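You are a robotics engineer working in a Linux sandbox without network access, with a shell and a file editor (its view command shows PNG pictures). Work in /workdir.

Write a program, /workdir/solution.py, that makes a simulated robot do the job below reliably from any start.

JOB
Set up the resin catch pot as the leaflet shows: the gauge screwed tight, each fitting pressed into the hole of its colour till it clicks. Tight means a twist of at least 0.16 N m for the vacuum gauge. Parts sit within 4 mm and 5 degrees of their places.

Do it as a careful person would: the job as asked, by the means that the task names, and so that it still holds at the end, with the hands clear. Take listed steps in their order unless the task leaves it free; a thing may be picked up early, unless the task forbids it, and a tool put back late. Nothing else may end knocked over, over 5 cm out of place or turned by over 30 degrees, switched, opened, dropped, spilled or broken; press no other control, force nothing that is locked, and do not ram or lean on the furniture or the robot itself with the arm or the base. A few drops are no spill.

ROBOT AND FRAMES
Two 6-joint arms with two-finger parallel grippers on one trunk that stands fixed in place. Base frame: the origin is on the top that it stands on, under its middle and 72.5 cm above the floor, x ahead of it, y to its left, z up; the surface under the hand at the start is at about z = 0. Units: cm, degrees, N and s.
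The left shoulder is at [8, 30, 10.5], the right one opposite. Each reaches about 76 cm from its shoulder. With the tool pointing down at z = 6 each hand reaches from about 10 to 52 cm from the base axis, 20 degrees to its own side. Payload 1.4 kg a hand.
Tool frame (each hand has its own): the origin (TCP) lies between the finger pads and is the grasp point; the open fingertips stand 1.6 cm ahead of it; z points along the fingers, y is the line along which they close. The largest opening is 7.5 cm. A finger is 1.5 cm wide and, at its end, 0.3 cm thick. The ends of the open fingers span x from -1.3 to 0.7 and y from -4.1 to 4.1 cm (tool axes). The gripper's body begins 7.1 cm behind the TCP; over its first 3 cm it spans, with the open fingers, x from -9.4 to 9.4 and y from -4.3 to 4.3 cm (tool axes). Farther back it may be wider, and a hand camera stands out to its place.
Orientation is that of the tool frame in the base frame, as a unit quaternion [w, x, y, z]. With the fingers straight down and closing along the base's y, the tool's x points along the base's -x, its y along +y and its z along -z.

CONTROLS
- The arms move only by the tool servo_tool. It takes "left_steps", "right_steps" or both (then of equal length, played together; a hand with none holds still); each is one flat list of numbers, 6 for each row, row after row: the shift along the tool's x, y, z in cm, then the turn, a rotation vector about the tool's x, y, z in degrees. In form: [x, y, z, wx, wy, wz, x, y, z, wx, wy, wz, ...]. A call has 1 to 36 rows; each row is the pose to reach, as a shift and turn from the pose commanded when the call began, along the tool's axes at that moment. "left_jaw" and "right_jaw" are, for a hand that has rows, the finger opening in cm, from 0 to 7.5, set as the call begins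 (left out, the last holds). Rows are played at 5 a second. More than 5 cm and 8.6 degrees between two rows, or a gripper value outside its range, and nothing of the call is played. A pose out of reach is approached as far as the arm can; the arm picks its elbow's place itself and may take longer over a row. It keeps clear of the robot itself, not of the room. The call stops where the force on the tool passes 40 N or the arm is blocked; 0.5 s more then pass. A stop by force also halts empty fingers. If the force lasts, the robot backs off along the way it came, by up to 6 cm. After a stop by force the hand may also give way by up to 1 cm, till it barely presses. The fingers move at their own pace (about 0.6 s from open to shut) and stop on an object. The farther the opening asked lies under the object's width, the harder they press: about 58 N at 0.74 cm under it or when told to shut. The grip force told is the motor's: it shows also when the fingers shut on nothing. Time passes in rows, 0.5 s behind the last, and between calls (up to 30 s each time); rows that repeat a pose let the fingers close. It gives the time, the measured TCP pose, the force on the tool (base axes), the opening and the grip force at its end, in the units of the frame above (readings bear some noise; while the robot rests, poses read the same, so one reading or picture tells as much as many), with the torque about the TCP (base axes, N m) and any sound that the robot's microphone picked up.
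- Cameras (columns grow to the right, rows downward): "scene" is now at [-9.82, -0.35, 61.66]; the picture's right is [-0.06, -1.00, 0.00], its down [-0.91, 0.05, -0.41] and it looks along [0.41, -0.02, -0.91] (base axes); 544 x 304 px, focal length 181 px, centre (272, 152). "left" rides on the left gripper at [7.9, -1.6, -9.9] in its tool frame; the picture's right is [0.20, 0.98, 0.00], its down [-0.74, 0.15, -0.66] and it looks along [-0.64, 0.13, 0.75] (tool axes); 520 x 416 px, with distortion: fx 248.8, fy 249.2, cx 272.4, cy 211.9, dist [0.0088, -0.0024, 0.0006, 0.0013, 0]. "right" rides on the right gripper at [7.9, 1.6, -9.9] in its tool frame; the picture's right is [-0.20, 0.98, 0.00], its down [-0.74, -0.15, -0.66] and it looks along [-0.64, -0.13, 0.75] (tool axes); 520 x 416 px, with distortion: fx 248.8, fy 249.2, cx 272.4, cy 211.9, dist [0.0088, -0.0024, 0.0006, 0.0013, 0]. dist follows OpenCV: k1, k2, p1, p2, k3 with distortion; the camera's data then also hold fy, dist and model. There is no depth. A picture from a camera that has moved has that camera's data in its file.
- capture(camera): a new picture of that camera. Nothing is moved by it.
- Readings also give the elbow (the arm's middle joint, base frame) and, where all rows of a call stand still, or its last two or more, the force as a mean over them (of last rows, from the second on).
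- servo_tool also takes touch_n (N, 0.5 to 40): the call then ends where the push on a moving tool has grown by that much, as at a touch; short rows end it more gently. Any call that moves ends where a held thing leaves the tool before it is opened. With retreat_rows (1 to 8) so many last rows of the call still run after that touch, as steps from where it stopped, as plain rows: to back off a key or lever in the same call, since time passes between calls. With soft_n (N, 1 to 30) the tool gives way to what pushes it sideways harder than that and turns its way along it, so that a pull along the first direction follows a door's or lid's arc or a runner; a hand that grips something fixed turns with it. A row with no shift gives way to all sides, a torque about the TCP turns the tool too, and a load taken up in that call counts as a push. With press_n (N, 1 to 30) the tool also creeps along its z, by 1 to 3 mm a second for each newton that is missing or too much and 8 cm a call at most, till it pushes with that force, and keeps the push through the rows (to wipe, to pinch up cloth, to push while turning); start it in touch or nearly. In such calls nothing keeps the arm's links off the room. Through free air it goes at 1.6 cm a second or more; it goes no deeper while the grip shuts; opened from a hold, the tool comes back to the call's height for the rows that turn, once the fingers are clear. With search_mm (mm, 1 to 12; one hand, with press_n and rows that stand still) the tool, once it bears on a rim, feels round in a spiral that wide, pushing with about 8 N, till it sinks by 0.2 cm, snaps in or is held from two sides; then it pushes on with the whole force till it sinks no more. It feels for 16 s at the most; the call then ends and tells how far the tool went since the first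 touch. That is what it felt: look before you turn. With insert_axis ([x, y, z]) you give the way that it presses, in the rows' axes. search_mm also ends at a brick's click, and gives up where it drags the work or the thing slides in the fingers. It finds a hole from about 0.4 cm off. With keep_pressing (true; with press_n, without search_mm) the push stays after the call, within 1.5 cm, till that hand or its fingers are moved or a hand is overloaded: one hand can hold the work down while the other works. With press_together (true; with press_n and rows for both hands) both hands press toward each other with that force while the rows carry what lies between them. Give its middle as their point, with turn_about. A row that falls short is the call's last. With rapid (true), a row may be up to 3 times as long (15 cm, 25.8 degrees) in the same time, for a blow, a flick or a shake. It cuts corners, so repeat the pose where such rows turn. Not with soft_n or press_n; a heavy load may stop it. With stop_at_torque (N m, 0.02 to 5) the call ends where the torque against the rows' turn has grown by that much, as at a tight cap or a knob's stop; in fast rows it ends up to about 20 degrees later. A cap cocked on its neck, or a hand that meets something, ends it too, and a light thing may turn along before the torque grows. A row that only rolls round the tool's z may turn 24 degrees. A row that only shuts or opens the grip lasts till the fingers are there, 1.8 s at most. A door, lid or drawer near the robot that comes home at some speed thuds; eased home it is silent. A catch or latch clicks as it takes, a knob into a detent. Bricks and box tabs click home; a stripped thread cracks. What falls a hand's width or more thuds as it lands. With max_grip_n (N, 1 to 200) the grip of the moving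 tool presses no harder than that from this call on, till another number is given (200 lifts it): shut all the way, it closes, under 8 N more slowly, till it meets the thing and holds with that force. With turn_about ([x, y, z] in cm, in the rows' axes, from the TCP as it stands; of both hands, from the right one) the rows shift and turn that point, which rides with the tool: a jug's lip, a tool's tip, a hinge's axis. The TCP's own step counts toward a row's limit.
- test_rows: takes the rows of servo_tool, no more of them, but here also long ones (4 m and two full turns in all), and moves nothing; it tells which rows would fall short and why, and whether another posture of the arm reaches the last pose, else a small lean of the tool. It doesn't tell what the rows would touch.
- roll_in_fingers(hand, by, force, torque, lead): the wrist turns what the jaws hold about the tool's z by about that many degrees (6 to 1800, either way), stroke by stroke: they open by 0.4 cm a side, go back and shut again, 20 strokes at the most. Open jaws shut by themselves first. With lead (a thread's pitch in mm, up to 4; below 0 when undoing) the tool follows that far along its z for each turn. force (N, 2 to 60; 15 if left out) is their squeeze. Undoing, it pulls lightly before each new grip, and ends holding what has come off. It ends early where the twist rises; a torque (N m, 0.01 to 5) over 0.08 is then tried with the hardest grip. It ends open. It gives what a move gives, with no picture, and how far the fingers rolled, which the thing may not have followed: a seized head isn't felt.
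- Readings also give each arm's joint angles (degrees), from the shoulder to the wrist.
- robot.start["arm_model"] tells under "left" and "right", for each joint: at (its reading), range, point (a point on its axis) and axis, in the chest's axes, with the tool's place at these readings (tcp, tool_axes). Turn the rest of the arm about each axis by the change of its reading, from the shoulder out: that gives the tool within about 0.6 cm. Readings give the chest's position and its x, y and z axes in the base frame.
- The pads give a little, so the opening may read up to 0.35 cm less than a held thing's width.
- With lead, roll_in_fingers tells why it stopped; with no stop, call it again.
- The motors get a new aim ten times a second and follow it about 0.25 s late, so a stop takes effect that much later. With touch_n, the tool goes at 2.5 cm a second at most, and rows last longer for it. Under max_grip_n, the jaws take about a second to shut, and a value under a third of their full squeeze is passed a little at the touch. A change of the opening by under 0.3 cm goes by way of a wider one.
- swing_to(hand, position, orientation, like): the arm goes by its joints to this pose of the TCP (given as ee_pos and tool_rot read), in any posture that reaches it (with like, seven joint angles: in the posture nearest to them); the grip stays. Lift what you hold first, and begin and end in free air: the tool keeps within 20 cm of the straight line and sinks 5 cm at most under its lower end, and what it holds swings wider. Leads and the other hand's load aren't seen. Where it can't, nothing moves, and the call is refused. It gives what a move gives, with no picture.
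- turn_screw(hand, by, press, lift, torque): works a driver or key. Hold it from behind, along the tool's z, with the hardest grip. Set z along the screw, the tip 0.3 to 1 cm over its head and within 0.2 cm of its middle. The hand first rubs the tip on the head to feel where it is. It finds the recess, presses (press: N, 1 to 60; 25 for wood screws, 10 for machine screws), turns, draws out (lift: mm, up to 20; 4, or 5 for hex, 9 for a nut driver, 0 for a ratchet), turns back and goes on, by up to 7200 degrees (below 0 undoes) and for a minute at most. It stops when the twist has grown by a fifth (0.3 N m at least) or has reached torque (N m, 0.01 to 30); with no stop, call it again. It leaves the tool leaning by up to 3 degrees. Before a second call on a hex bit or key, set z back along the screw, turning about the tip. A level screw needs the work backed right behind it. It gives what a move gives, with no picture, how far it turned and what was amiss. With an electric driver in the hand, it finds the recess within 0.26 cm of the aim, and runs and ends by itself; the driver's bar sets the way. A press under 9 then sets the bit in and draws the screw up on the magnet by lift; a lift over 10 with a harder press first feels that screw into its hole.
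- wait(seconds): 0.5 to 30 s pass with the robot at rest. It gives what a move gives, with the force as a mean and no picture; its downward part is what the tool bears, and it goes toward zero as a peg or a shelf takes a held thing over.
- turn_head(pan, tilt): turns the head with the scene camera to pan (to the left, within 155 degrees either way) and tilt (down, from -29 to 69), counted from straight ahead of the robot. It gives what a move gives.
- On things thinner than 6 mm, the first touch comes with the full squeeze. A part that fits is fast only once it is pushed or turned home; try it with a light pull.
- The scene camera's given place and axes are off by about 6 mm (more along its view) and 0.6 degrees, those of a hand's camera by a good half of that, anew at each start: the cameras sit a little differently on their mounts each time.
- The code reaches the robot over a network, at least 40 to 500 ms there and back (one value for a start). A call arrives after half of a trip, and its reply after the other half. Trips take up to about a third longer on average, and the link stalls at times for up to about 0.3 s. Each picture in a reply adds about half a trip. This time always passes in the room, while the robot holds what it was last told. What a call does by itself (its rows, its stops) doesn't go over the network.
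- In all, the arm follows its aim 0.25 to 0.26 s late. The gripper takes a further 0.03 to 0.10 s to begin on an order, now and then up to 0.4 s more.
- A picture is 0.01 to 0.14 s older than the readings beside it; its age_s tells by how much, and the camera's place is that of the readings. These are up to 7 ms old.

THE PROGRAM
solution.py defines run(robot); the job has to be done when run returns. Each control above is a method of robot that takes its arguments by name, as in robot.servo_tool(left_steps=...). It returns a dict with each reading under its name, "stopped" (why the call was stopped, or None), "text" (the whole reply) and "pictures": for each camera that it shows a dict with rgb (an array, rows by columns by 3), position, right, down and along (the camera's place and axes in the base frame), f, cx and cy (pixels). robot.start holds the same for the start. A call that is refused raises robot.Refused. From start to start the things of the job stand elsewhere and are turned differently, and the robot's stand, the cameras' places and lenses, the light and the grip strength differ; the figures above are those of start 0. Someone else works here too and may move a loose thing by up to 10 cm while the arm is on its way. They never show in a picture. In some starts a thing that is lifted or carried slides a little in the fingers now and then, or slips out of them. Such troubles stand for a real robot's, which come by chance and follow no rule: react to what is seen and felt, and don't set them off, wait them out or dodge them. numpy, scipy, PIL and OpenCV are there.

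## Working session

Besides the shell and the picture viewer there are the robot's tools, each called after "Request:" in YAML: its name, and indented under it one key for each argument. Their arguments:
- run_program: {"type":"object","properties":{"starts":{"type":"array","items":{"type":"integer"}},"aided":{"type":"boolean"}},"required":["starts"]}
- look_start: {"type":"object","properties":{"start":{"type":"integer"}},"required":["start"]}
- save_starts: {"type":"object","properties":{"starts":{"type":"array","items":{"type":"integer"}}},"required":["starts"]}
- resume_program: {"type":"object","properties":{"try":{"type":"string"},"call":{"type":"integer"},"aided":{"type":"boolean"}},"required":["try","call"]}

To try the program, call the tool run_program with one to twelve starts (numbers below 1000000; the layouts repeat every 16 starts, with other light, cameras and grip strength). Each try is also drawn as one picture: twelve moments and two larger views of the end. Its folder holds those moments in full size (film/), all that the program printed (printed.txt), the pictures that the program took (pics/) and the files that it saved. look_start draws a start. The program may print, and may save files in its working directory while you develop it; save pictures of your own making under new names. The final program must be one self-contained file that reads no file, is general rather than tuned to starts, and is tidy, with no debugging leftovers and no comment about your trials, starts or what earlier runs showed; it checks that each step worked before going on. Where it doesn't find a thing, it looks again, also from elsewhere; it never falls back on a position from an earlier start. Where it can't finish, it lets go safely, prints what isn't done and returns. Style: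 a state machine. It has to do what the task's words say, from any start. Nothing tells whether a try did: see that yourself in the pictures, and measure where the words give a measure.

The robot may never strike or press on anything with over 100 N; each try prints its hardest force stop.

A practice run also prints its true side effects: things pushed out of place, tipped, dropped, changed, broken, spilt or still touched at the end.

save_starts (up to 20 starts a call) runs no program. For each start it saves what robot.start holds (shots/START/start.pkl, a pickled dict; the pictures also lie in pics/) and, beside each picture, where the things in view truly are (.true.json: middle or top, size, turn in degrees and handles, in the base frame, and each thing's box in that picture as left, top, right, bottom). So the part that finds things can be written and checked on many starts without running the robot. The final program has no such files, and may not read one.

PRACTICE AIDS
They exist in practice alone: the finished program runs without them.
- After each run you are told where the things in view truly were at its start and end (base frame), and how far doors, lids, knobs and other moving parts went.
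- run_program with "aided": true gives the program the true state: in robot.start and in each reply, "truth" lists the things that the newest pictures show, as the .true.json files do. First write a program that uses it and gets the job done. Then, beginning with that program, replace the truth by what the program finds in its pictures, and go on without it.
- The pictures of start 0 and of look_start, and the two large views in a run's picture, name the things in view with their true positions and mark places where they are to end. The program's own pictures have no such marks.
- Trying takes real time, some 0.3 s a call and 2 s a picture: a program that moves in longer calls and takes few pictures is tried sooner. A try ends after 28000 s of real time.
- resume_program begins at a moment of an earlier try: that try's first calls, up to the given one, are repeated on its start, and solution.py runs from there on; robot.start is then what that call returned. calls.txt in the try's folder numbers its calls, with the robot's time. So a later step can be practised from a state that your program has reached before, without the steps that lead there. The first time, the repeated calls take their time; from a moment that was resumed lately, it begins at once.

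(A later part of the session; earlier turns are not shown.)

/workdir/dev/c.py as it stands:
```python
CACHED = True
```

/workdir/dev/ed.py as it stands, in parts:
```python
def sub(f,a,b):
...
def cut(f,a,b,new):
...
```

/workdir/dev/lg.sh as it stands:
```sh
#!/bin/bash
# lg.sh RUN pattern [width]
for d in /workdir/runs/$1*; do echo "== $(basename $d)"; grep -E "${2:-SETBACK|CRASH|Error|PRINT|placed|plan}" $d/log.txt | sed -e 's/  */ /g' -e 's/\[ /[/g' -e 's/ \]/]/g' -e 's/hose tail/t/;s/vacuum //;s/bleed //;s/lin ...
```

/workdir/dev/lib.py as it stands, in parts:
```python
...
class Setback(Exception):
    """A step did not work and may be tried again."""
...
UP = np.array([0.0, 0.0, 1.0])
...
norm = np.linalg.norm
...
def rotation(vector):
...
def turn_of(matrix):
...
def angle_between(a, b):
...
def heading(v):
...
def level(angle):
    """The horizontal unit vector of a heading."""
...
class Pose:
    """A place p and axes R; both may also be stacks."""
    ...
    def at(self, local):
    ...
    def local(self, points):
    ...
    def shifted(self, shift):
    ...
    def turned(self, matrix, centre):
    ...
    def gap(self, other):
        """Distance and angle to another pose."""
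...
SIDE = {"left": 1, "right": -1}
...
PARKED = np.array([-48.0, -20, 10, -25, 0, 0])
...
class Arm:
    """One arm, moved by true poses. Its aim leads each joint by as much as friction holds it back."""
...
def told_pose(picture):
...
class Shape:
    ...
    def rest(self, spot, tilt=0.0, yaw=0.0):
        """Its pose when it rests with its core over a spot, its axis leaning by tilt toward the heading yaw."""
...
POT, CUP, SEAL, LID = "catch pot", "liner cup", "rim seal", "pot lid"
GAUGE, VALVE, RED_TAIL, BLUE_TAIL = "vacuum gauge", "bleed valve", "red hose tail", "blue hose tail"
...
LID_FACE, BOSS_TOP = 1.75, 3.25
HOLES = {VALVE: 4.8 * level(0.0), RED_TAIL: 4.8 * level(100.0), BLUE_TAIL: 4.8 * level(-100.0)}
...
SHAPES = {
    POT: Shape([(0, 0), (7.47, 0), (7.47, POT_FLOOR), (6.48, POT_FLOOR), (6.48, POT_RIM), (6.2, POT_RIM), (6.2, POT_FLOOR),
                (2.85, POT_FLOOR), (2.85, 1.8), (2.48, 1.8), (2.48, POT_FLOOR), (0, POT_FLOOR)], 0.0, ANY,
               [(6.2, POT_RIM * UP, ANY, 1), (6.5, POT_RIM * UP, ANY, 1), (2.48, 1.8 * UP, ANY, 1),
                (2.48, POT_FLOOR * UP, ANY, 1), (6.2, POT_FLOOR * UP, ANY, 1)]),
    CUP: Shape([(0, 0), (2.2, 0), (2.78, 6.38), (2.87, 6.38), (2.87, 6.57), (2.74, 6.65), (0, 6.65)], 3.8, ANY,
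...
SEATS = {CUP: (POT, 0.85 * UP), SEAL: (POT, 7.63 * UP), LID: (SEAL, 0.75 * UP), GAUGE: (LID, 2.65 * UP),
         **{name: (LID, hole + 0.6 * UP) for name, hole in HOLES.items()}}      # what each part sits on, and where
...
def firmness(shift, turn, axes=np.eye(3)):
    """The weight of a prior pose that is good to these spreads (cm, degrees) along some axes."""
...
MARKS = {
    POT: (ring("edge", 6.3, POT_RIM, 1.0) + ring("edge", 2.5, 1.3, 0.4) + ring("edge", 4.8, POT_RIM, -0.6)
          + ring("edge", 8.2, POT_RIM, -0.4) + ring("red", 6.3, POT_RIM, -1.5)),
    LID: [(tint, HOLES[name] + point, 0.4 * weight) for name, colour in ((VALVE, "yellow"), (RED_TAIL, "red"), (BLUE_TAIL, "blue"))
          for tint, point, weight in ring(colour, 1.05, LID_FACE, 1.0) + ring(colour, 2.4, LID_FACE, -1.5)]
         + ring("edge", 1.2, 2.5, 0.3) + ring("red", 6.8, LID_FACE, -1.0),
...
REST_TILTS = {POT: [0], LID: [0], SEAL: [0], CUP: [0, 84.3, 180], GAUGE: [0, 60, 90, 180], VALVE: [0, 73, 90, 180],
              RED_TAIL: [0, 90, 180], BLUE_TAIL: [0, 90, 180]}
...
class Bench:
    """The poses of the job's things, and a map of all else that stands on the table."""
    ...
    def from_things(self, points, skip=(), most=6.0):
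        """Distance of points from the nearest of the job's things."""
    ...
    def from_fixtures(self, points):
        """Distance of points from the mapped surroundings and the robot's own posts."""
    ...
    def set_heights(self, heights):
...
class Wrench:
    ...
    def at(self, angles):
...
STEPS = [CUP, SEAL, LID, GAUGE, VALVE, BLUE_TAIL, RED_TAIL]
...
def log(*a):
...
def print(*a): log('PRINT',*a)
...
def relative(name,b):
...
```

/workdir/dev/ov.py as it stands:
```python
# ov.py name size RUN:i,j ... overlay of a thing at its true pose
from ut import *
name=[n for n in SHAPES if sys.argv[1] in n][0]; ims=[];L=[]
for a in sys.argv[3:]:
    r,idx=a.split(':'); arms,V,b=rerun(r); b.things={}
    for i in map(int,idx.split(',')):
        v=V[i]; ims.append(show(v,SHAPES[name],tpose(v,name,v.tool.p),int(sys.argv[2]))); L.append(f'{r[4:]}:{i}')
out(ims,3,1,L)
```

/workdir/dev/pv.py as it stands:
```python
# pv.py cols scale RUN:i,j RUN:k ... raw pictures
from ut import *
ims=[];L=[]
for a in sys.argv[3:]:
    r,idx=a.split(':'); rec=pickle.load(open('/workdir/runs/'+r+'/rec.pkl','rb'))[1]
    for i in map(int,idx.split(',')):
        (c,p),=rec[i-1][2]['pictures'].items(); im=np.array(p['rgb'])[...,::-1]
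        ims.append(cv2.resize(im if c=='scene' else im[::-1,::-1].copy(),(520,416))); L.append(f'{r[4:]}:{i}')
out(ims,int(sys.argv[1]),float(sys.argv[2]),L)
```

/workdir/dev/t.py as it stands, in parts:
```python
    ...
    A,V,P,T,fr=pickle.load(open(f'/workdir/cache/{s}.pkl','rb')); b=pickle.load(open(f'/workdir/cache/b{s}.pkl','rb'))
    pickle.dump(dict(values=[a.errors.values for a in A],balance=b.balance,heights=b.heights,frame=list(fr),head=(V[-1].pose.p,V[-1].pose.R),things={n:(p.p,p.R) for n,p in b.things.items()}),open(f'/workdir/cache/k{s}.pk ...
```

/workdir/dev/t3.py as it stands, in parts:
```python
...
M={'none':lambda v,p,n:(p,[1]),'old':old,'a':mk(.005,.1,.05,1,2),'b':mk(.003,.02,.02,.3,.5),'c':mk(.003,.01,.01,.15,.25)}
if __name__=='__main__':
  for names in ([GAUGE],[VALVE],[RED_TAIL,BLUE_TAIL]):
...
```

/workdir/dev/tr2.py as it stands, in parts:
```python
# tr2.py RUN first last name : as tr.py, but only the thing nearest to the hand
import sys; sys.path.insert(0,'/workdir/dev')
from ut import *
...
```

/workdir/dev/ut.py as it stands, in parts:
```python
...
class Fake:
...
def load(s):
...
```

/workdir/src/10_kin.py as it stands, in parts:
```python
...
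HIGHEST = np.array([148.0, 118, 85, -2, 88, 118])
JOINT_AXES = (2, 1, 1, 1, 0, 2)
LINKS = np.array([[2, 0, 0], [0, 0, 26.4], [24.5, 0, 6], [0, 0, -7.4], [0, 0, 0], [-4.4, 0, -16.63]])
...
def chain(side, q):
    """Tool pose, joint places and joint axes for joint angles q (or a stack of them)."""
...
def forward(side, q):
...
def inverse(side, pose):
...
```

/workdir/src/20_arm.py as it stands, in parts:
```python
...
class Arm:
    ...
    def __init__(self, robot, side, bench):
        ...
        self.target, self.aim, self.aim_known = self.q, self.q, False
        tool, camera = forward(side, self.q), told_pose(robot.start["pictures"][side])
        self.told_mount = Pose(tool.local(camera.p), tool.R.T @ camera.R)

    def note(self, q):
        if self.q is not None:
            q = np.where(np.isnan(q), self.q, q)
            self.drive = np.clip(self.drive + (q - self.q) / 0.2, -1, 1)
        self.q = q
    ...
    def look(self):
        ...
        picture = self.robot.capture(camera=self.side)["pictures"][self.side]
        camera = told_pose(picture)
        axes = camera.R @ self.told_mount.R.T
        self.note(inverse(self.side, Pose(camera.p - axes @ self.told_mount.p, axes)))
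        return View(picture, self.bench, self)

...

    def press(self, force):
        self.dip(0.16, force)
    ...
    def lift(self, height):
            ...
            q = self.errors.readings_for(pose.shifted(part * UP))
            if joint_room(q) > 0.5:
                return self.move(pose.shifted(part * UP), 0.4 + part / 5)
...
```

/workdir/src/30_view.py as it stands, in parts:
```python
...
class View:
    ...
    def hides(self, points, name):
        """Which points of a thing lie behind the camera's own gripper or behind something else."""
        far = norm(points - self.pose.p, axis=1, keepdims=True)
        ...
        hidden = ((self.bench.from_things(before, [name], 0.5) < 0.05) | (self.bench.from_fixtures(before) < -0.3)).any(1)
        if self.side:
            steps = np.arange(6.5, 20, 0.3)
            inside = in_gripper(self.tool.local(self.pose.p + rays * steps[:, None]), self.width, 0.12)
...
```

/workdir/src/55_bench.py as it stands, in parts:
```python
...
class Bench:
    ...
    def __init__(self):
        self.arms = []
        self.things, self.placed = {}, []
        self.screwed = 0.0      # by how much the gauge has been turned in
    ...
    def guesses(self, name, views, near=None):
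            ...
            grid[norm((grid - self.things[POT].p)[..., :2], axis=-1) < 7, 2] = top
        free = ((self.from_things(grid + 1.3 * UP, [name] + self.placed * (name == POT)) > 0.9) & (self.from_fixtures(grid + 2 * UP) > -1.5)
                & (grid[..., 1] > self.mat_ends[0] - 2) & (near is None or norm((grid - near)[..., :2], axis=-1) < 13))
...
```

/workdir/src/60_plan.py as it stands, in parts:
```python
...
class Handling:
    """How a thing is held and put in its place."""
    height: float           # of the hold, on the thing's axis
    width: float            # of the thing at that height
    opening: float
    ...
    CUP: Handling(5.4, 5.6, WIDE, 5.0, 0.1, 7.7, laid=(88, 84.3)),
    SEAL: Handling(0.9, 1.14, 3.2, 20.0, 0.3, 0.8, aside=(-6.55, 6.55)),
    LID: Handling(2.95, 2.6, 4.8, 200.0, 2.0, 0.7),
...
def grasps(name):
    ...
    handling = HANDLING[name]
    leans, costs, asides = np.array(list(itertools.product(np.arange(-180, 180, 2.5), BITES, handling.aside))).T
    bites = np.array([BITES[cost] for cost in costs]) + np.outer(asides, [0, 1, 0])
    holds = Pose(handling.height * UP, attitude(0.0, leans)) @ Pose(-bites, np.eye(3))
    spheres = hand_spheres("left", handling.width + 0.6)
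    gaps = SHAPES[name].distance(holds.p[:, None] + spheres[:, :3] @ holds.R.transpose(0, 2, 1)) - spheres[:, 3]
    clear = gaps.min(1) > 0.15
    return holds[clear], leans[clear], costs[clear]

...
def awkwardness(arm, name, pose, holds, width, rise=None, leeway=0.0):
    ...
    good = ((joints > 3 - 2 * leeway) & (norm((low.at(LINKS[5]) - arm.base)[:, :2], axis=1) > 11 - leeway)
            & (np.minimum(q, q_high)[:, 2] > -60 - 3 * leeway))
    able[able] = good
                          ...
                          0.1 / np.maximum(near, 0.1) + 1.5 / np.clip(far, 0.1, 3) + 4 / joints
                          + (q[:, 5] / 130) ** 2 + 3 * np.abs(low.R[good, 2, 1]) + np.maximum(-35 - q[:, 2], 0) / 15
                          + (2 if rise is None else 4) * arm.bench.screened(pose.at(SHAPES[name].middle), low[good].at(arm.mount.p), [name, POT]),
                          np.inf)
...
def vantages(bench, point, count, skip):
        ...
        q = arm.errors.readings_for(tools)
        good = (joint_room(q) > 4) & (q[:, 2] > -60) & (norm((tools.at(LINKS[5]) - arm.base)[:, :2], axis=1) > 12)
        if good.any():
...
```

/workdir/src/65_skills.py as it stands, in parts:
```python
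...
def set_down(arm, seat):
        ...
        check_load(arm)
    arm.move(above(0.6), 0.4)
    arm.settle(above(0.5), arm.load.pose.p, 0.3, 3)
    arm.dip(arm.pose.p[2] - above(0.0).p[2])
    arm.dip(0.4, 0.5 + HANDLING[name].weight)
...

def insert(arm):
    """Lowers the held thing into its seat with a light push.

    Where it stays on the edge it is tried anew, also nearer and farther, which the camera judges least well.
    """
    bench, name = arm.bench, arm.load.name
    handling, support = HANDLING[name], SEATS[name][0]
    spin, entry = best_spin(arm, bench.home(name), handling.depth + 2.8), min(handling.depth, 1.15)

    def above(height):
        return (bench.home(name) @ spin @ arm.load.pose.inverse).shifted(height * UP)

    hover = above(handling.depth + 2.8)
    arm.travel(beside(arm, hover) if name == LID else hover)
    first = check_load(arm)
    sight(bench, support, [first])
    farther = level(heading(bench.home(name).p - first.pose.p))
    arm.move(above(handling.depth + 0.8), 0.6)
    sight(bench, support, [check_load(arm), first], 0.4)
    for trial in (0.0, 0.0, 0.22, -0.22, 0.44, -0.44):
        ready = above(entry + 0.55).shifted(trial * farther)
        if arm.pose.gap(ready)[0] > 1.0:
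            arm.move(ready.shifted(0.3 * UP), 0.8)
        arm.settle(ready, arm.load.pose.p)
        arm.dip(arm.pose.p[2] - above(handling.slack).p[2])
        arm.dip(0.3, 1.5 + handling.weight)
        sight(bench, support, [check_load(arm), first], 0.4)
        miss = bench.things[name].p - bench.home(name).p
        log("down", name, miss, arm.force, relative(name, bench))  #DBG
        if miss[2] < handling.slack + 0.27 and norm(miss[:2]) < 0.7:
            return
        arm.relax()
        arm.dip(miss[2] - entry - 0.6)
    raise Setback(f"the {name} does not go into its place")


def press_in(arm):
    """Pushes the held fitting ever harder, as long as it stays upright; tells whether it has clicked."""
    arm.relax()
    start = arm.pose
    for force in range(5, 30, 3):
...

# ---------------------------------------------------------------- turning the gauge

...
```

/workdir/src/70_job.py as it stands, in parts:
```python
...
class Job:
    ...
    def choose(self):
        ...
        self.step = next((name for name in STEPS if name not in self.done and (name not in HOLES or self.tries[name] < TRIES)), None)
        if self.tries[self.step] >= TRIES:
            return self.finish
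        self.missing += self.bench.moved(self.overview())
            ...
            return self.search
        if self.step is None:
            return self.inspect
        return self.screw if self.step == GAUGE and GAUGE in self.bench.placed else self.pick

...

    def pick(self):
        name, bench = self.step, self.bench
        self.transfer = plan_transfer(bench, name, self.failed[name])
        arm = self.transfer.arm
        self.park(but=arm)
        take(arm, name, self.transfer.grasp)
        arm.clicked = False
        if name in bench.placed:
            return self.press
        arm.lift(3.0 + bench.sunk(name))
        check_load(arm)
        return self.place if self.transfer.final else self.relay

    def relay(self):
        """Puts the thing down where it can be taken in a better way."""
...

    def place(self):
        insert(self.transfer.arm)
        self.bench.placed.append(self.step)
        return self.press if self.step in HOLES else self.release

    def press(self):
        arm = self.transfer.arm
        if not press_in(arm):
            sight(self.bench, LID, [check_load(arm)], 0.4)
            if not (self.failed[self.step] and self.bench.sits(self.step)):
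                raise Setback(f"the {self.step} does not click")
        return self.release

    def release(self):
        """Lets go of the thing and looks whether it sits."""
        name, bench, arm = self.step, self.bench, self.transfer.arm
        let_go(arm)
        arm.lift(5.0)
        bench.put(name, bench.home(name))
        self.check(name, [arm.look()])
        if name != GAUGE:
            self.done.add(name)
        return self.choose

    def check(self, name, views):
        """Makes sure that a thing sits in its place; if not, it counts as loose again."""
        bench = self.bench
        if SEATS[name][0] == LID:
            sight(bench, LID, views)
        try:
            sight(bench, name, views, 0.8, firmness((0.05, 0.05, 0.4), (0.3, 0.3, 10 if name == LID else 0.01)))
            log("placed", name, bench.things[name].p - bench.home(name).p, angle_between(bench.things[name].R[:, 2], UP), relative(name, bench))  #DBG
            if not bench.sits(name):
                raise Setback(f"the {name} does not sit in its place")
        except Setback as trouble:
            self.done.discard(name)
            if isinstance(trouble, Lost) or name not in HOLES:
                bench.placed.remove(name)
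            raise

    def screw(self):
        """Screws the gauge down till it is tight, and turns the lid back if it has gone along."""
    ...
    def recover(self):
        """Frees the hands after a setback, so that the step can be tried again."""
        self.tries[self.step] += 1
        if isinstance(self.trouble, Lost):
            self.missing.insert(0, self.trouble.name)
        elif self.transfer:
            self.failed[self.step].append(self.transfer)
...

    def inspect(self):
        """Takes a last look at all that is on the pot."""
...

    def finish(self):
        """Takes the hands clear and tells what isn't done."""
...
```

View /workdir/tmp/a.png

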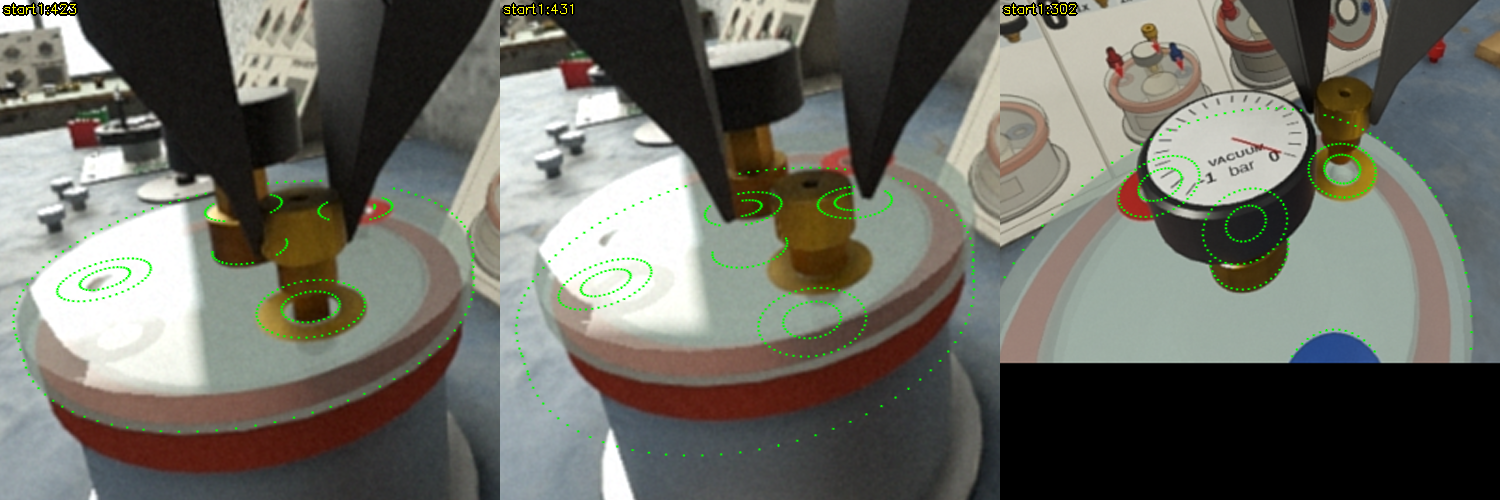

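```bash
cd /workdir && export OMP_NUM_THREADS=1 OPENBLAS_NUM_THREADS=1; dev/lg.sh 019 ' down ' 120 | sed -e 's/\] \[[^]]*\] | TRUE/] T/; s/ yaw.*//; s/ [0-9]*s\] down//; s/\b0\./\./g' | paste -sd' ' | sed 's/== /\n/g'; python3 dev/tr2.py 019_start2 238 250 gauge
```

```text
019_start1 [40 cup [-.24 .08 .06] T [-.1 . .12] tilt 1 [69 seal [-.02 .02 .05] T [. . .2] tilt 1 [114 lid [-.07 -.04 .19] T [-. -.1 .19] tilt 2 [141 gauge [-.09 -.11 -.07] T [. . .] tilt 0 [309 valve [-.07 .1 .96] T [.08 -.02 .8] tilt 1 [319 valve [-.03 .07 .85] T [-.02 -.02 .7] tilt 1 [328 valve [.02 .04 .86] T [. .07 .7] tilt 1 [336 valve [-.27 .22 1.15] T [-.3 .18 1.] tilt 1 [347 valve [.19 -.27 1.15] T [.19 -.23 1.] tilt 1 [354 valve [-.3 .27 1.18] T [-.29 .28 1.] tilt 1 [398 valve [.05 .08 .86] T [-. -.03 .9] tilt 1 [409 valve [.04 .05 .81] T [.1 -.03 .8] tilt 1 [416 valve [.06 .08 .86] T [. .07 .8] tilt 1 [423 valve [.07 .06 .76] T [. .07 .8] tilt 1 [566 blue t [.35 .4 1.14] T [.4 .34 1.] tilt 1 [574 blue t [.1 .02 .76] T [.09 .05 .4] tilt 0 [623 red t [-.08 -.06 .62] T [.01 -. .5] tilt 2 
019_start10 [74 cup [-.38 .12 .08] T [-.2 -.01 .12] tilt 2 [120 seal [-.1 .13 .29] T [-. .1 .39] tilt 3 [131 seal [-.08 -.04 .22] T [. -.1 .29] tilt 3 [158 lid [-.05 -.02 .15] T [.11 -.2 .19] tilt 2 [210 gauge [.06 .09 .04] T [. . .1] tilt 1 [339 valve [-.04 .03 .89] T [-.24 .18 1.] tilt 2 [346 valve [-.07 .07 .93] T [-.24 .18 1.] tilt 2 [354 valve [.23 -.13 .73] T [.07 -.01 .8] tilt 1 [382 blue t [.02 .04 .06] T [-.09 .07 .] tilt 2 [433 red t [-.04 -.01 .26] T [.02 -.08 .1] tilt 4 
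019_start12 [72 cup [-.23 .09 .09] T [. .1 .12] tilt 1 [94 seal [-.05 .01 .25] T [.1 -. .29] tilt 2 [139 lid [-.07 .04 .13] T [.1 -. .19] tilt 2 [185 gauge [.08 . .02] T [.1 -. .1] tilt 1 [365 valve [.05 -. .71] T [-. -.03 .7] tilt 1 [394 blue t [.09 -.07 .31] T [.03 -.05 .3] tilt 2 [443 red t [.05 . .21] T [. -. .3] tilt 2 
019_start13 [71 cup [-.29 -. .09] T [-.1 . .02] tilt 1 [96 seal [-.04 -. .24] T [.1 -. .29] tilt 3 [119 lid [.07 -. .12] T [.3 .09 .09] tilt 1 [185 gauge [.14 -.01 -.06] T [. . .1] tilt 1 [380 blue t [-.08 .04 .21] T [.02 -.1 .1] tilt 2 [430 red t [.13 -.02 1.38] T [.42 .2 1.] tilt 1 [436 red t [.12 -.04 1.41] T [.42 .2 1.] tilt 1 [442 red t [.28 .09 1.42] T [.62 .29 1.] tilt 1 [450 red t [-.31 -.27 .01] T [.11 . .] tilt 2 
019_start2 [71 cup [-.17 .29 .11] T [. .1 .12] tilt 2 [93 seal [-.04 -.01 .38] T [-. -.1 .5] tilt 4 [100 seal [.1 .01 .37] T [.1 -.1 .39] tilt 4 [106 seal [.11 -.08 .42] T [.1 -.2 .5] tilt 5 [112 seal [.05 .14 .34] T [.1 -. .39] tilt 4 [119 seal [-.06 -.43 .83] T [.09 -.5 1.] tilt 3 [125 seal [.32 .13 .87] T [.2 .1 1.] tilt 3 [172 seal [-.1 -.03 .17] T [.1 .1 .1] tilt 1 [219 lid [.13 .03 .02] T [.1 .1 .09] tilt 1 [247 gauge [.13 .55 .54] T [.01 .4 .6] tilt 0 [258 gauge [.33 1.19 .53] T [.21 1. .6] tilt 1 [270 gauge [.31 .82 .48] T [.21 .5 .6] tilt 3 [281 gauge [.53 2.04 -.45] T [.42 1.69 -.4] tilt 3 [321 gauge [.1 -.02 .52] T [-.2 -.1 .6] tilt 4 [329 gauge [.12 -.04 .5] T [-.2 -.1 .6] tilt 3 [335 gauge [.38 .08 .09] T [.1 -.1 .1] tilt 5 [476 valve [-.04 -.05 .59] T [.1 -.06 .5] tilt 5 [510 blue t [-.02 .19 .95] T [.13 .18 .9] tilt 1 [516 blue t [-.01 .09 .98] T [.12 .08 .9] tilt 2 [523 blue t [-.12 .16 1.08] T [.03 .19 1.] tilt 1 [531 blue t [.19 -.06 1.09] T [.22 -.02 .9] tilt 1 [542 blue t [-.3 .21 1.17] T [-.27 .29 1.] tilt 1 [549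 blue t [.32 -.2 1.2] T [.42 -.12 1.] tilt 1 [589 blue t [. .29 1.23] T [.03 .39 1.] tilt 2 [598 blue t [.12 -. 1.14] T [.13 .18 .9] tilt 2 [605 blue t [-.03 .29 1.25] T [.03 .39 1.] tilt 2 [613 blue t [.12 -.05 1.12] T [.07 .02 .9] tilt 2 [622 blue t [-.26 .5 1.26] T [-.32 .53 1.] tilt 2 [632 blue t [.13 -.2 .2] T [.17 -.08 .1] tilt 3 [705 red t [.04 .13 -.12] T [.14 -.16 .1] tilt 6 
019_start7 [26 cup [-.21 .18 .18] T [. .1 .12] tilt 3 [48 seal [-.01 .02 .15] T [. . .29] tilt 2 [116 lid [-.01 -.03 .17] T [.1 -.1 .19] tilt 2 [160 gauge [.14 -.02 -.01] T [. . .1] tilt 1 [290 valve [.05 -.03 .8] T [.02 -.08 .8] tilt 1 [295 valve [.04 -.03 .76] T [.02 -.08 .7] tilt 1 [323 blue t [.1 .09 .87] T [-.03 .01 .9] tilt 0 [330 blue t [-. -.01 .09] T [-.03 .01 .] tilt 1 [354 red t [.03 -.01 .2] T [.08 -.01 .2] tilt 2 [484 red t [.14 -.08 1.33] T [.25 -.23 1.] tilt 4 [491 red t [.16 -.11 1.27] T [.25 -.23 1.] tilt 5 [496 red t [.26 -.14 1.25] T [.35 -.24 1.] tilt 5 [504 red t [-.13 .14 -.18] T [-.05 .07 .1] tilt 3
239 r [18.05 12.99 16.26] [75.1 43.9 -57.5 -4.7 2.1 2.4] [-0.7 -1.2 -4.] 4.24 gauge [18.07 13.17 14.4] 1
240 r [18.11 13.29 16.76] [75.1 43.9 -58.7 -4.7 2.2 2.4] [0.8 -0.2 -1.5] 4.24 gauge [18.08 13.47 15.] 2
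241 r [18.01 12.8 16.5] [75.1 43.4 -57.1 -4.5 2. 2.4] [2.4 5.5 0.8] 4.24 gauge [17.97 12.97 14.6] 1
242 r [18.04 12.98 16.5] [75. 43.5 -57.4 -4.7 2.2 2.5] [0.7 0.6 0.1] 4.24 gauge [17.97 13.17 14.8] 1
243 r [18.04 12.96 16.46] [75. 43.5 -57.3 -4.8 2.2 2.5] [0.6 1.4 0.9] 4.24 gauge [17.97 13.07 14.7] 1
244 r [18.05 12.94 15.71] [75.1 44.3 -57. -4.7 2.1 2.5] [-1.9 -7.6 -4.3] 4.24 gauge [17.97 13.17 14.] 0
245 r [18.08 13.09 15.72] [75. 44.5 -57.2 -4.9 2.2 2.5] [0.3 2. 7.5] 4.24 gauge [17.97 13.17 14.] 0
246 r [18.06 13.06 15.65] [75.1 44.5 -57. -4.9 2.3 2.5] [-1. -4.4 3.2] 4.24 gauge [17.97 13.17 14.] 0
248 r [18.09 13.1 15.8] [75. 44.4 -57.3 -4.9 2.2 2.5] [-0.7 -0.6 -1.4] 4.24 gauge [18.07 13.17 14.] 0
249 r [18.01 12.84 17.09] [75.1 42.6 -57.1 -4.8 2. 2.4] [0.7 3.3 -1.] 4.24 gauge [17.97 12.97 15.2] 2
250 r [18. 12.76 15.99] [74.9 43.5 -56.2 -4.8 2.2 2.5] [-2.1 -5.6 -4.5] 4.24 gauge [17.97 12.87 14.3] 0
```

```bash
cd /workdir && cat > /tmp/e.py <<'E'
import sys; sys.path.insert(0,'/workdir/dev')
from ed import *
A='src/20_arm.py'; S='src/65_skills.py'; J='src/70_job.py'; P='src/60_plan.py'
sub(A,'''        if self.q is not None:
            q = np.where(np.isnan(q), self.q, q)
''','''        if self.q is not None:
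''')
sub(A,'''        camera = told_pose(picture)
        axes = camera.R @ self.told_mount.R.T
        self.note(inverse(self.side, Pose(camera.p - axes @ self.told_mount.p, axes)))
''','''        now, before = told_pose(picture) @ self.told_mount.inverse, forward(self.side, self.q)
        change = np.r_[now.p - before.p, turn_of(now.R @ before.R.T)]
        self.note(self.q + np.linalg.pinv(jacobian(self.side, self.q, before.p), 0.005) @ change)
''')
sub(A,'''        tool, camera = forward(side, self.q), told_pose(robot.start["pictures"][side])
        self.told_mount = Pose(tool.local(camera.p), tool.R.T @ camera.R)
''','''        self.told_mount = forward(side, self.q).inverse @ told_pose(robot.start["pictures"][side])
''')
sub(A,'''    def press(self, force):''','''    def before_dip(self, pose, depth):
        """The pose from which a dip by some depth ends in the given one."""
        _, places, axes = chain(self.side, self.q)
        return pose.turned(rotation(axes[1] * depth / jacobian(self.side, self.q, pose.p)[2, 1]), places[1])

    def press(self, force):''')
sub(A,'''            if joint_room(q) > 0.5:''','''            if joint_room(q) > 0.5 and q[2] > STRETCHED - 4:''')
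sub('src/10_kin.py','''JOINT_AXES =''','''STRETCHED = -60.0       # the elbow's angle beyond which the arm is too straight to be steered well
JOINT_AXES =''')
sub(P,'[:, 2] > -60 - 3 * leeway','[:, 2] > STRETCHED - 3 * leeway')
sub(P,'(q[:, 2] > -60)','(q[:, 2] > STRETCHED)')
sub(P,'''np.maximum(-35 - q[:, 2], 0) / 15
''','''np.maximum(-25 - q[:, 2], 0) / (20 if rise is None else 3)
''')
sub(P,'''    height: float           # of the hold, on the thing's axis
    width: float            # of the thing at that height''','''    heights: tuple          # at which it can be held on its axis, the best one first
    width: float            # of the thing at these heights''')
import re
s=open('/workdir/'+P).read(); s=re.sub(r'Handling\(([\d.]+), ',r'Handling((\1,), ',s).replace('(2.8,)','(2.8, 2.4)').replace('0.3, 0.8, aside','0.3, 0.8, 0.15, aside'); open('/workdir/'+P,'w').write(s)
sub(P,'''    leans, costs, asides = np.array(list(itertools.product(np.arange(-180, 180, 2.5), BITES, handling.aside))).T''',
'''    leans, costs, asides, heights = np.array(list(itertools.product(np.arange(-180, 180, 2.5), BITES, handling.aside, handling.heights))).T''')
sub(P,'Pose(handling.height * UP, attitude','Pose(np.outer(heights, UP), attitude')
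sub(P,'''    clear = gaps.min(1) > 0.15
''','''    clear = (gaps.min(1) > 0.15) & ((heights == heights[0]) | (np.abs(leans) > 100))
''')
sub(P,"# at which it can be held on its axis, the best one first","# of the hold on its axis; any but the first is for taking it from below")
cut(S,'def insert(arm):','# ---------------------------------------------------------------- turning','''def insert(arm):
    """Lowers the held thing into its seat with a light push; where it stays on the edge it is tried anew.

    The camera judges least well how far off the seat is. An error in that shows as a wrong height of
    a part that stands on the edge, and is allowed for in the next try.
    """
    bench, name = arm.bench, arm.load.name
    handling, support = HANDLING[name], SEATS[name][0]
    spin, entry = best_spin(arm, bench.home(name), handling.depth + 2.8), min(handling.depth, 1.12)

    def above(height):
        return (bench.home(name) @ spin @ arm.load.pose.inverse).shifted(height * UP)

    hover = above(handling.depth + 2.8)
    arm.travel(beside(arm, hover) if name == LID else hover)
    first = check_load(arm)
    sight(bench, support, [first])
    arm.move(above(handling.depth + 0.8), 0.6)
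    second = check_load(arm)
    sight(bench, support, [second, first], 0.4)
    ray, error = bench.home(name).p + entry * UP - second.pose.p, 0.0
    for trial in (0.0, 0.0, 0.0, 0.18, -0.18, 0.36, -0.36):
        ready = arm.before_dip(above(0.4 * entry), 0.6 * entry + 0.55).shifted((trial - error) * level(heading(ray)))
        if np.any(np.array(arm.pose.gap(ready)) > (1.0, 2.5)):
            arm.move(ready.shifted(0.2 * UP), 0.8)
        arm.settle(ready, arm.load.pose.p)
        arm.dip(arm.pose.p[2] - above(handling.slack).p[2])
        arm.dip(0.3, 5.0 if name in HOLES else 1.5 + handling.weight)
        if arm.clicked:
            log("down", name, "click", relative(name, bench))  #DBG
            return
        sight(bench, support, [check_load(arm), first], 0.4)
        miss = bench.things[name].p - bench.home(name).p
        log("down", name, miss, arm.force, relative(name, bench))  #DBG
        if miss[2] < handling.slack + 0.27 and norm(miss[:2]) < 0.7:
            return
        if support == LID:
            error = np.clip(0.8 * (miss[2] - entry) * norm(ray[:2]) / -ray[2], -0.4, 0.4)
        arm.relax()
        arm.dip(miss[2] - entry - 0.6)
    raise Setback(f"the {name} does not go into its place")


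def press_in(arm):
    """Pushes the held fitting ever harder till it clicks, as long as it stays upright."""
    start = arm.pose
    for force in range(8, 27, 3):
        if arm.clicked or norm((arm.pose.p - start.p)[:2]) > 0.45:
            break
        arm.press(force)
        log("press", force, arm.pose.p - start.p, arm.force, relative(arm.load.name, arm.bench))  #DBG


''')
sub(S,'''    arm.move(above(0.6), 0.4)
    arm.settle(above(0.5), arm.load.pose.p, 0.3, 3)
''','''    ready = arm.before_dip(above(-0.2), 0.7)
    arm.move(ready.shifted(0.1 * UP), 0.4)
    arm.settle(ready, arm.load.pose.p, 0.3, 3)
''')
cut(J,'    def pick(self):','    def relay(self):','''    def pick(self):
        name, bench = self.step, self.bench
        self.transfer = plan_transfer(bench, name, self.failed[name])
        arm = self.transfer.arm
        arm.clicked = False
        self.park(but=arm)
        take(arm, name, self.transfer.grasp)
        arm.lift(3.0 + bench.sunk(name))
        check_load(arm)
        return self.place if self.transfer.final else self.relay

''')
cut(J,'    def place(self):','    def screw(self):','''    def place(self):
        insert(self.transfer.arm)
        return self.press if self.step in HOLES else self.release

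    def press(self):
        """Presses a fitting home. One that doesn't click is left to right itself, to be drawn out and put in anew."""
        name, bench, arm = self.step, self.bench, self.transfer.arm
        press_in(arm)
        let_go(arm)
        bench.put(name, bench.home(name).shifted(0.2 * UP))
        if not arm.clicked:
            raise Setback(f"the {name} does not click")
        self.note_placed()
        arm.lift(5.0)
        sight(bench, LID, [arm.look()])
        return self.choose

    def release(self):
        """Lets go of a part and looks whether it sits."""
        name, bench, arm = self.step, self.bench, self.transfer.arm
        let_go(arm)
        bench.put(name, bench.home(name))
        arm.lift(5.0)
        view = arm.look()
        if name == GAUGE:
            sight(bench, LID, [view])
            bench.put(name, bench.home(name))
        sight(bench, name, [view], 0.8, firmness((0.05, 0.05, 0.4), (0.3, 0.3, 10 if name == LID else 0.01)))
        log("placed", name, bench.things[name].p - bench.home(name).p, angle_between(bench.things[name].R[:, 2], UP), relative(name, bench))  #DBG
        if not bench.sits(name):
            raise Setback(f"the {name} does not sit in its place")
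        self.note_placed()
        return self.choose

    def note_placed(self):
        name, bench = self.step, self.bench
        if name in HOLES:
            bench.put(name, bench.home(name))
        bench.placed.add(name)
        if name != GAUGE:
            self.done.add(name)

''')
sub(J,'''        self.tries[self.step] += 1
        if isinstance(self.trouble, Lost):''','''        self.tries[self.step] += 1
        if self.step in HOLES and self.transfer and self.transfer.arm.clicked:
            self.note_placed()
        if isinstance(self.trouble, Lost):''')
cut(J,'    def inspect(self):','    def finish(self):','')
sub(J,'''        if self.tries[self.step] >= TRIES:
            return self.finish''','''        if self.step is None or self.tries[self.step] >= TRIES:
            return self.finish''')
sub(J,'''        if self.step is None:
            return self.inspect
''','')
B='src/55_bench.py'
sub(B,'self.things, self.placed = {}, []','self.things, self.placed = {}, set()')
sub(B,'[name] + self.placed * (name == POT))','{name, *self.placed} if name == POT else {name})')
E
python3 /tmp/e.py && ./build.sh dev dev/c.py; grep -n "placed" src/*.py | grep -v DBG | cut -c1-150
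```

```text
src/20_arm.py:119:        if load.name not in self.bench.placed:
src/40_shapes.py:155:    Colour bleeds in the pictures, so an edge is found by its cue but placed by the plain values.
src/55_bench.py:39:        self.things, self.placed = {}, set()
src/55_bench.py:105:        for part in self.placed:
src/55_bench.py:125:        return next((part for part in (LID, SEAL) if name == POT and part in self.placed), name)
src/55_bench.py:133:            top = self.things[LID].p[2] + LID_FACE if LID in self.placed else POT_RIM - 0.3 if name in (SEAL, LID) else POT_FLOOR
src/55_bench.py:135:        free = ((self.from_things(grid + 1.3 * UP, {name, *self.placed} if name == POT else {name}) > 0.9) & (self.from_fixtures(g
src/55_bench.py:167:                  for name, pose in self.things.items() if name not in self.placed}
src/65_skills.py:242:                bench.placed.remove(GAUGE)
src/70_job.py:80:        return self.screw if self.step == GAUGE and GAUGE in self.bench.placed else self.pick
src/70_job.py:85:        self.missing = [POT if name in bench.placed else name for name in self.missing]
src/70_job.py:138:        self.note_placed()
src/70_job.py:157:        self.note_placed()
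src/70_job.py:160:    def note_placed(self):
src/70_job.py:164:        bench.placed.add(name)
src/70_job.py:192:            self.note_placed()
src/70_job.py:211:                if arm.load and arm.load.name in self.bench.placed:
```

```bash
cd /workdir && cat > /tmp/e.py <<'E'
import sys; sys.path.insert(0,'/workdir/dev')
from ed import *
V='src/30_view.py'
sub(V,'''lie behind the camera's own gripper or behind something else."""''','''lie behind the camera's own gripper or something else, or before a ring of their own colour."""''')
sub(V,'''        if self.side:
            steps = np.arange(6.5, 20, 0.3)''','''        if name in HOLES and LID in self.bench.placed:
            hole = self.bench.things[LID].at(HOLES[name] + LID_FACE * UP)
            hidden |= norm(self.on_level(self.project(points), hole[2]) - hole, axis=1) < 1.55
        if self.side:
            steps = np.arange(6.5, 20, 0.3)''')
E
python3 /tmp/e.py && ./build.sh dev dev/c.py
export OMP_NUM_THREADS=1 OPENBLAS_NUM_THREADS=1; ls cache/k*; cat > dev/t6.py <<'E'
# how often is there no plan for a thing moved up to 10 cm / toppled
from ut import *
LG=[]; lib.log=lambda *a:LG.append(a)
rnd=np.random.default_rng(int(sys.argv[1])); T0=time.time()
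def bench_of(s):
    K=pickle.load(open(f'/workdir/cache/k{s}.pkl','rb')); start=pickle.load(open(f'/workdir/shots/{s}/start.pkl','rb'))
    b=Bench(); arms=[Arm(Fake(start),x,b) for x in SIDE]
    for a,v in zip(arms,K['values']): a.errors.values=v; a.q=PARKED*a.mirror
    b.balance=K['balance']; b.mat_ends=K['ends']; b.set_heights(K['heights']); b.things={n:Pose(*p) for n,p in K['things'].items()}
    return b
if __name__=='__main__':
  S=[int(f[16:-4]) for f in glob.glob('/workdir/cache/k*.pkl') if int(f[16:-4])<16]
  while time.time()-T0<float(sys.argv[2]):
    s=rnd.choice(S); b=bench_of(s); name=rnd.choice(sys.argv[3:] and [n for n in STEPS if any(a in n for a in sys.argv[3:])] or STEPS)
    if any(n not in b.things for n in MARKS if n!=CUP): continue
    if name not in b.things: continue
    for n in STEPS[:STEPS.index(name)]: b.put(n,b.home(n)); b.placed.add(n)
    sh=SHAPES[name]; spot=b.things[name].p*[1,1,0]+rnd.uniform(3,10)*level(rnd.uniform(0,360)); tilt=rnd.choice(REST_TILTS[name])
    pose=sh.rest(spot,tilt,rnd.uniform(0,360)); hull=pose.p+sh.hull@pose.R.T
    gap=min(b.from_things(hull,[name]).min(),b.from_fixtures(hull*[1,1,0]+.6*UP).min())
    if gap<.5 or spot[0]<5 or spot[1]<b.mat_ends[0]: continue
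    b.things[name]=pose; t=time.time()
    try: plan_transfer(b,name,[]); r='%s lean %.0f cost %.0f'%(LG[-1][2],LG[-1][4],LG[-1][8])
    except Setback: r='NO WAY'
    print(s,name,spot[:2].round(),tilt,'gap %.1f'%gap,r,'%.0fs'%(time.time()-t),flush=True)
E
(python3 dev/t6.py 1 900 > tmp/t6.txt 2>&1 &) 
```

```text
cache/k1.pkl
cache/k10.pkl
cache/k12.pkl
cache/k13.pkl
cache/k2.pkl
cache/k7.pkl
```

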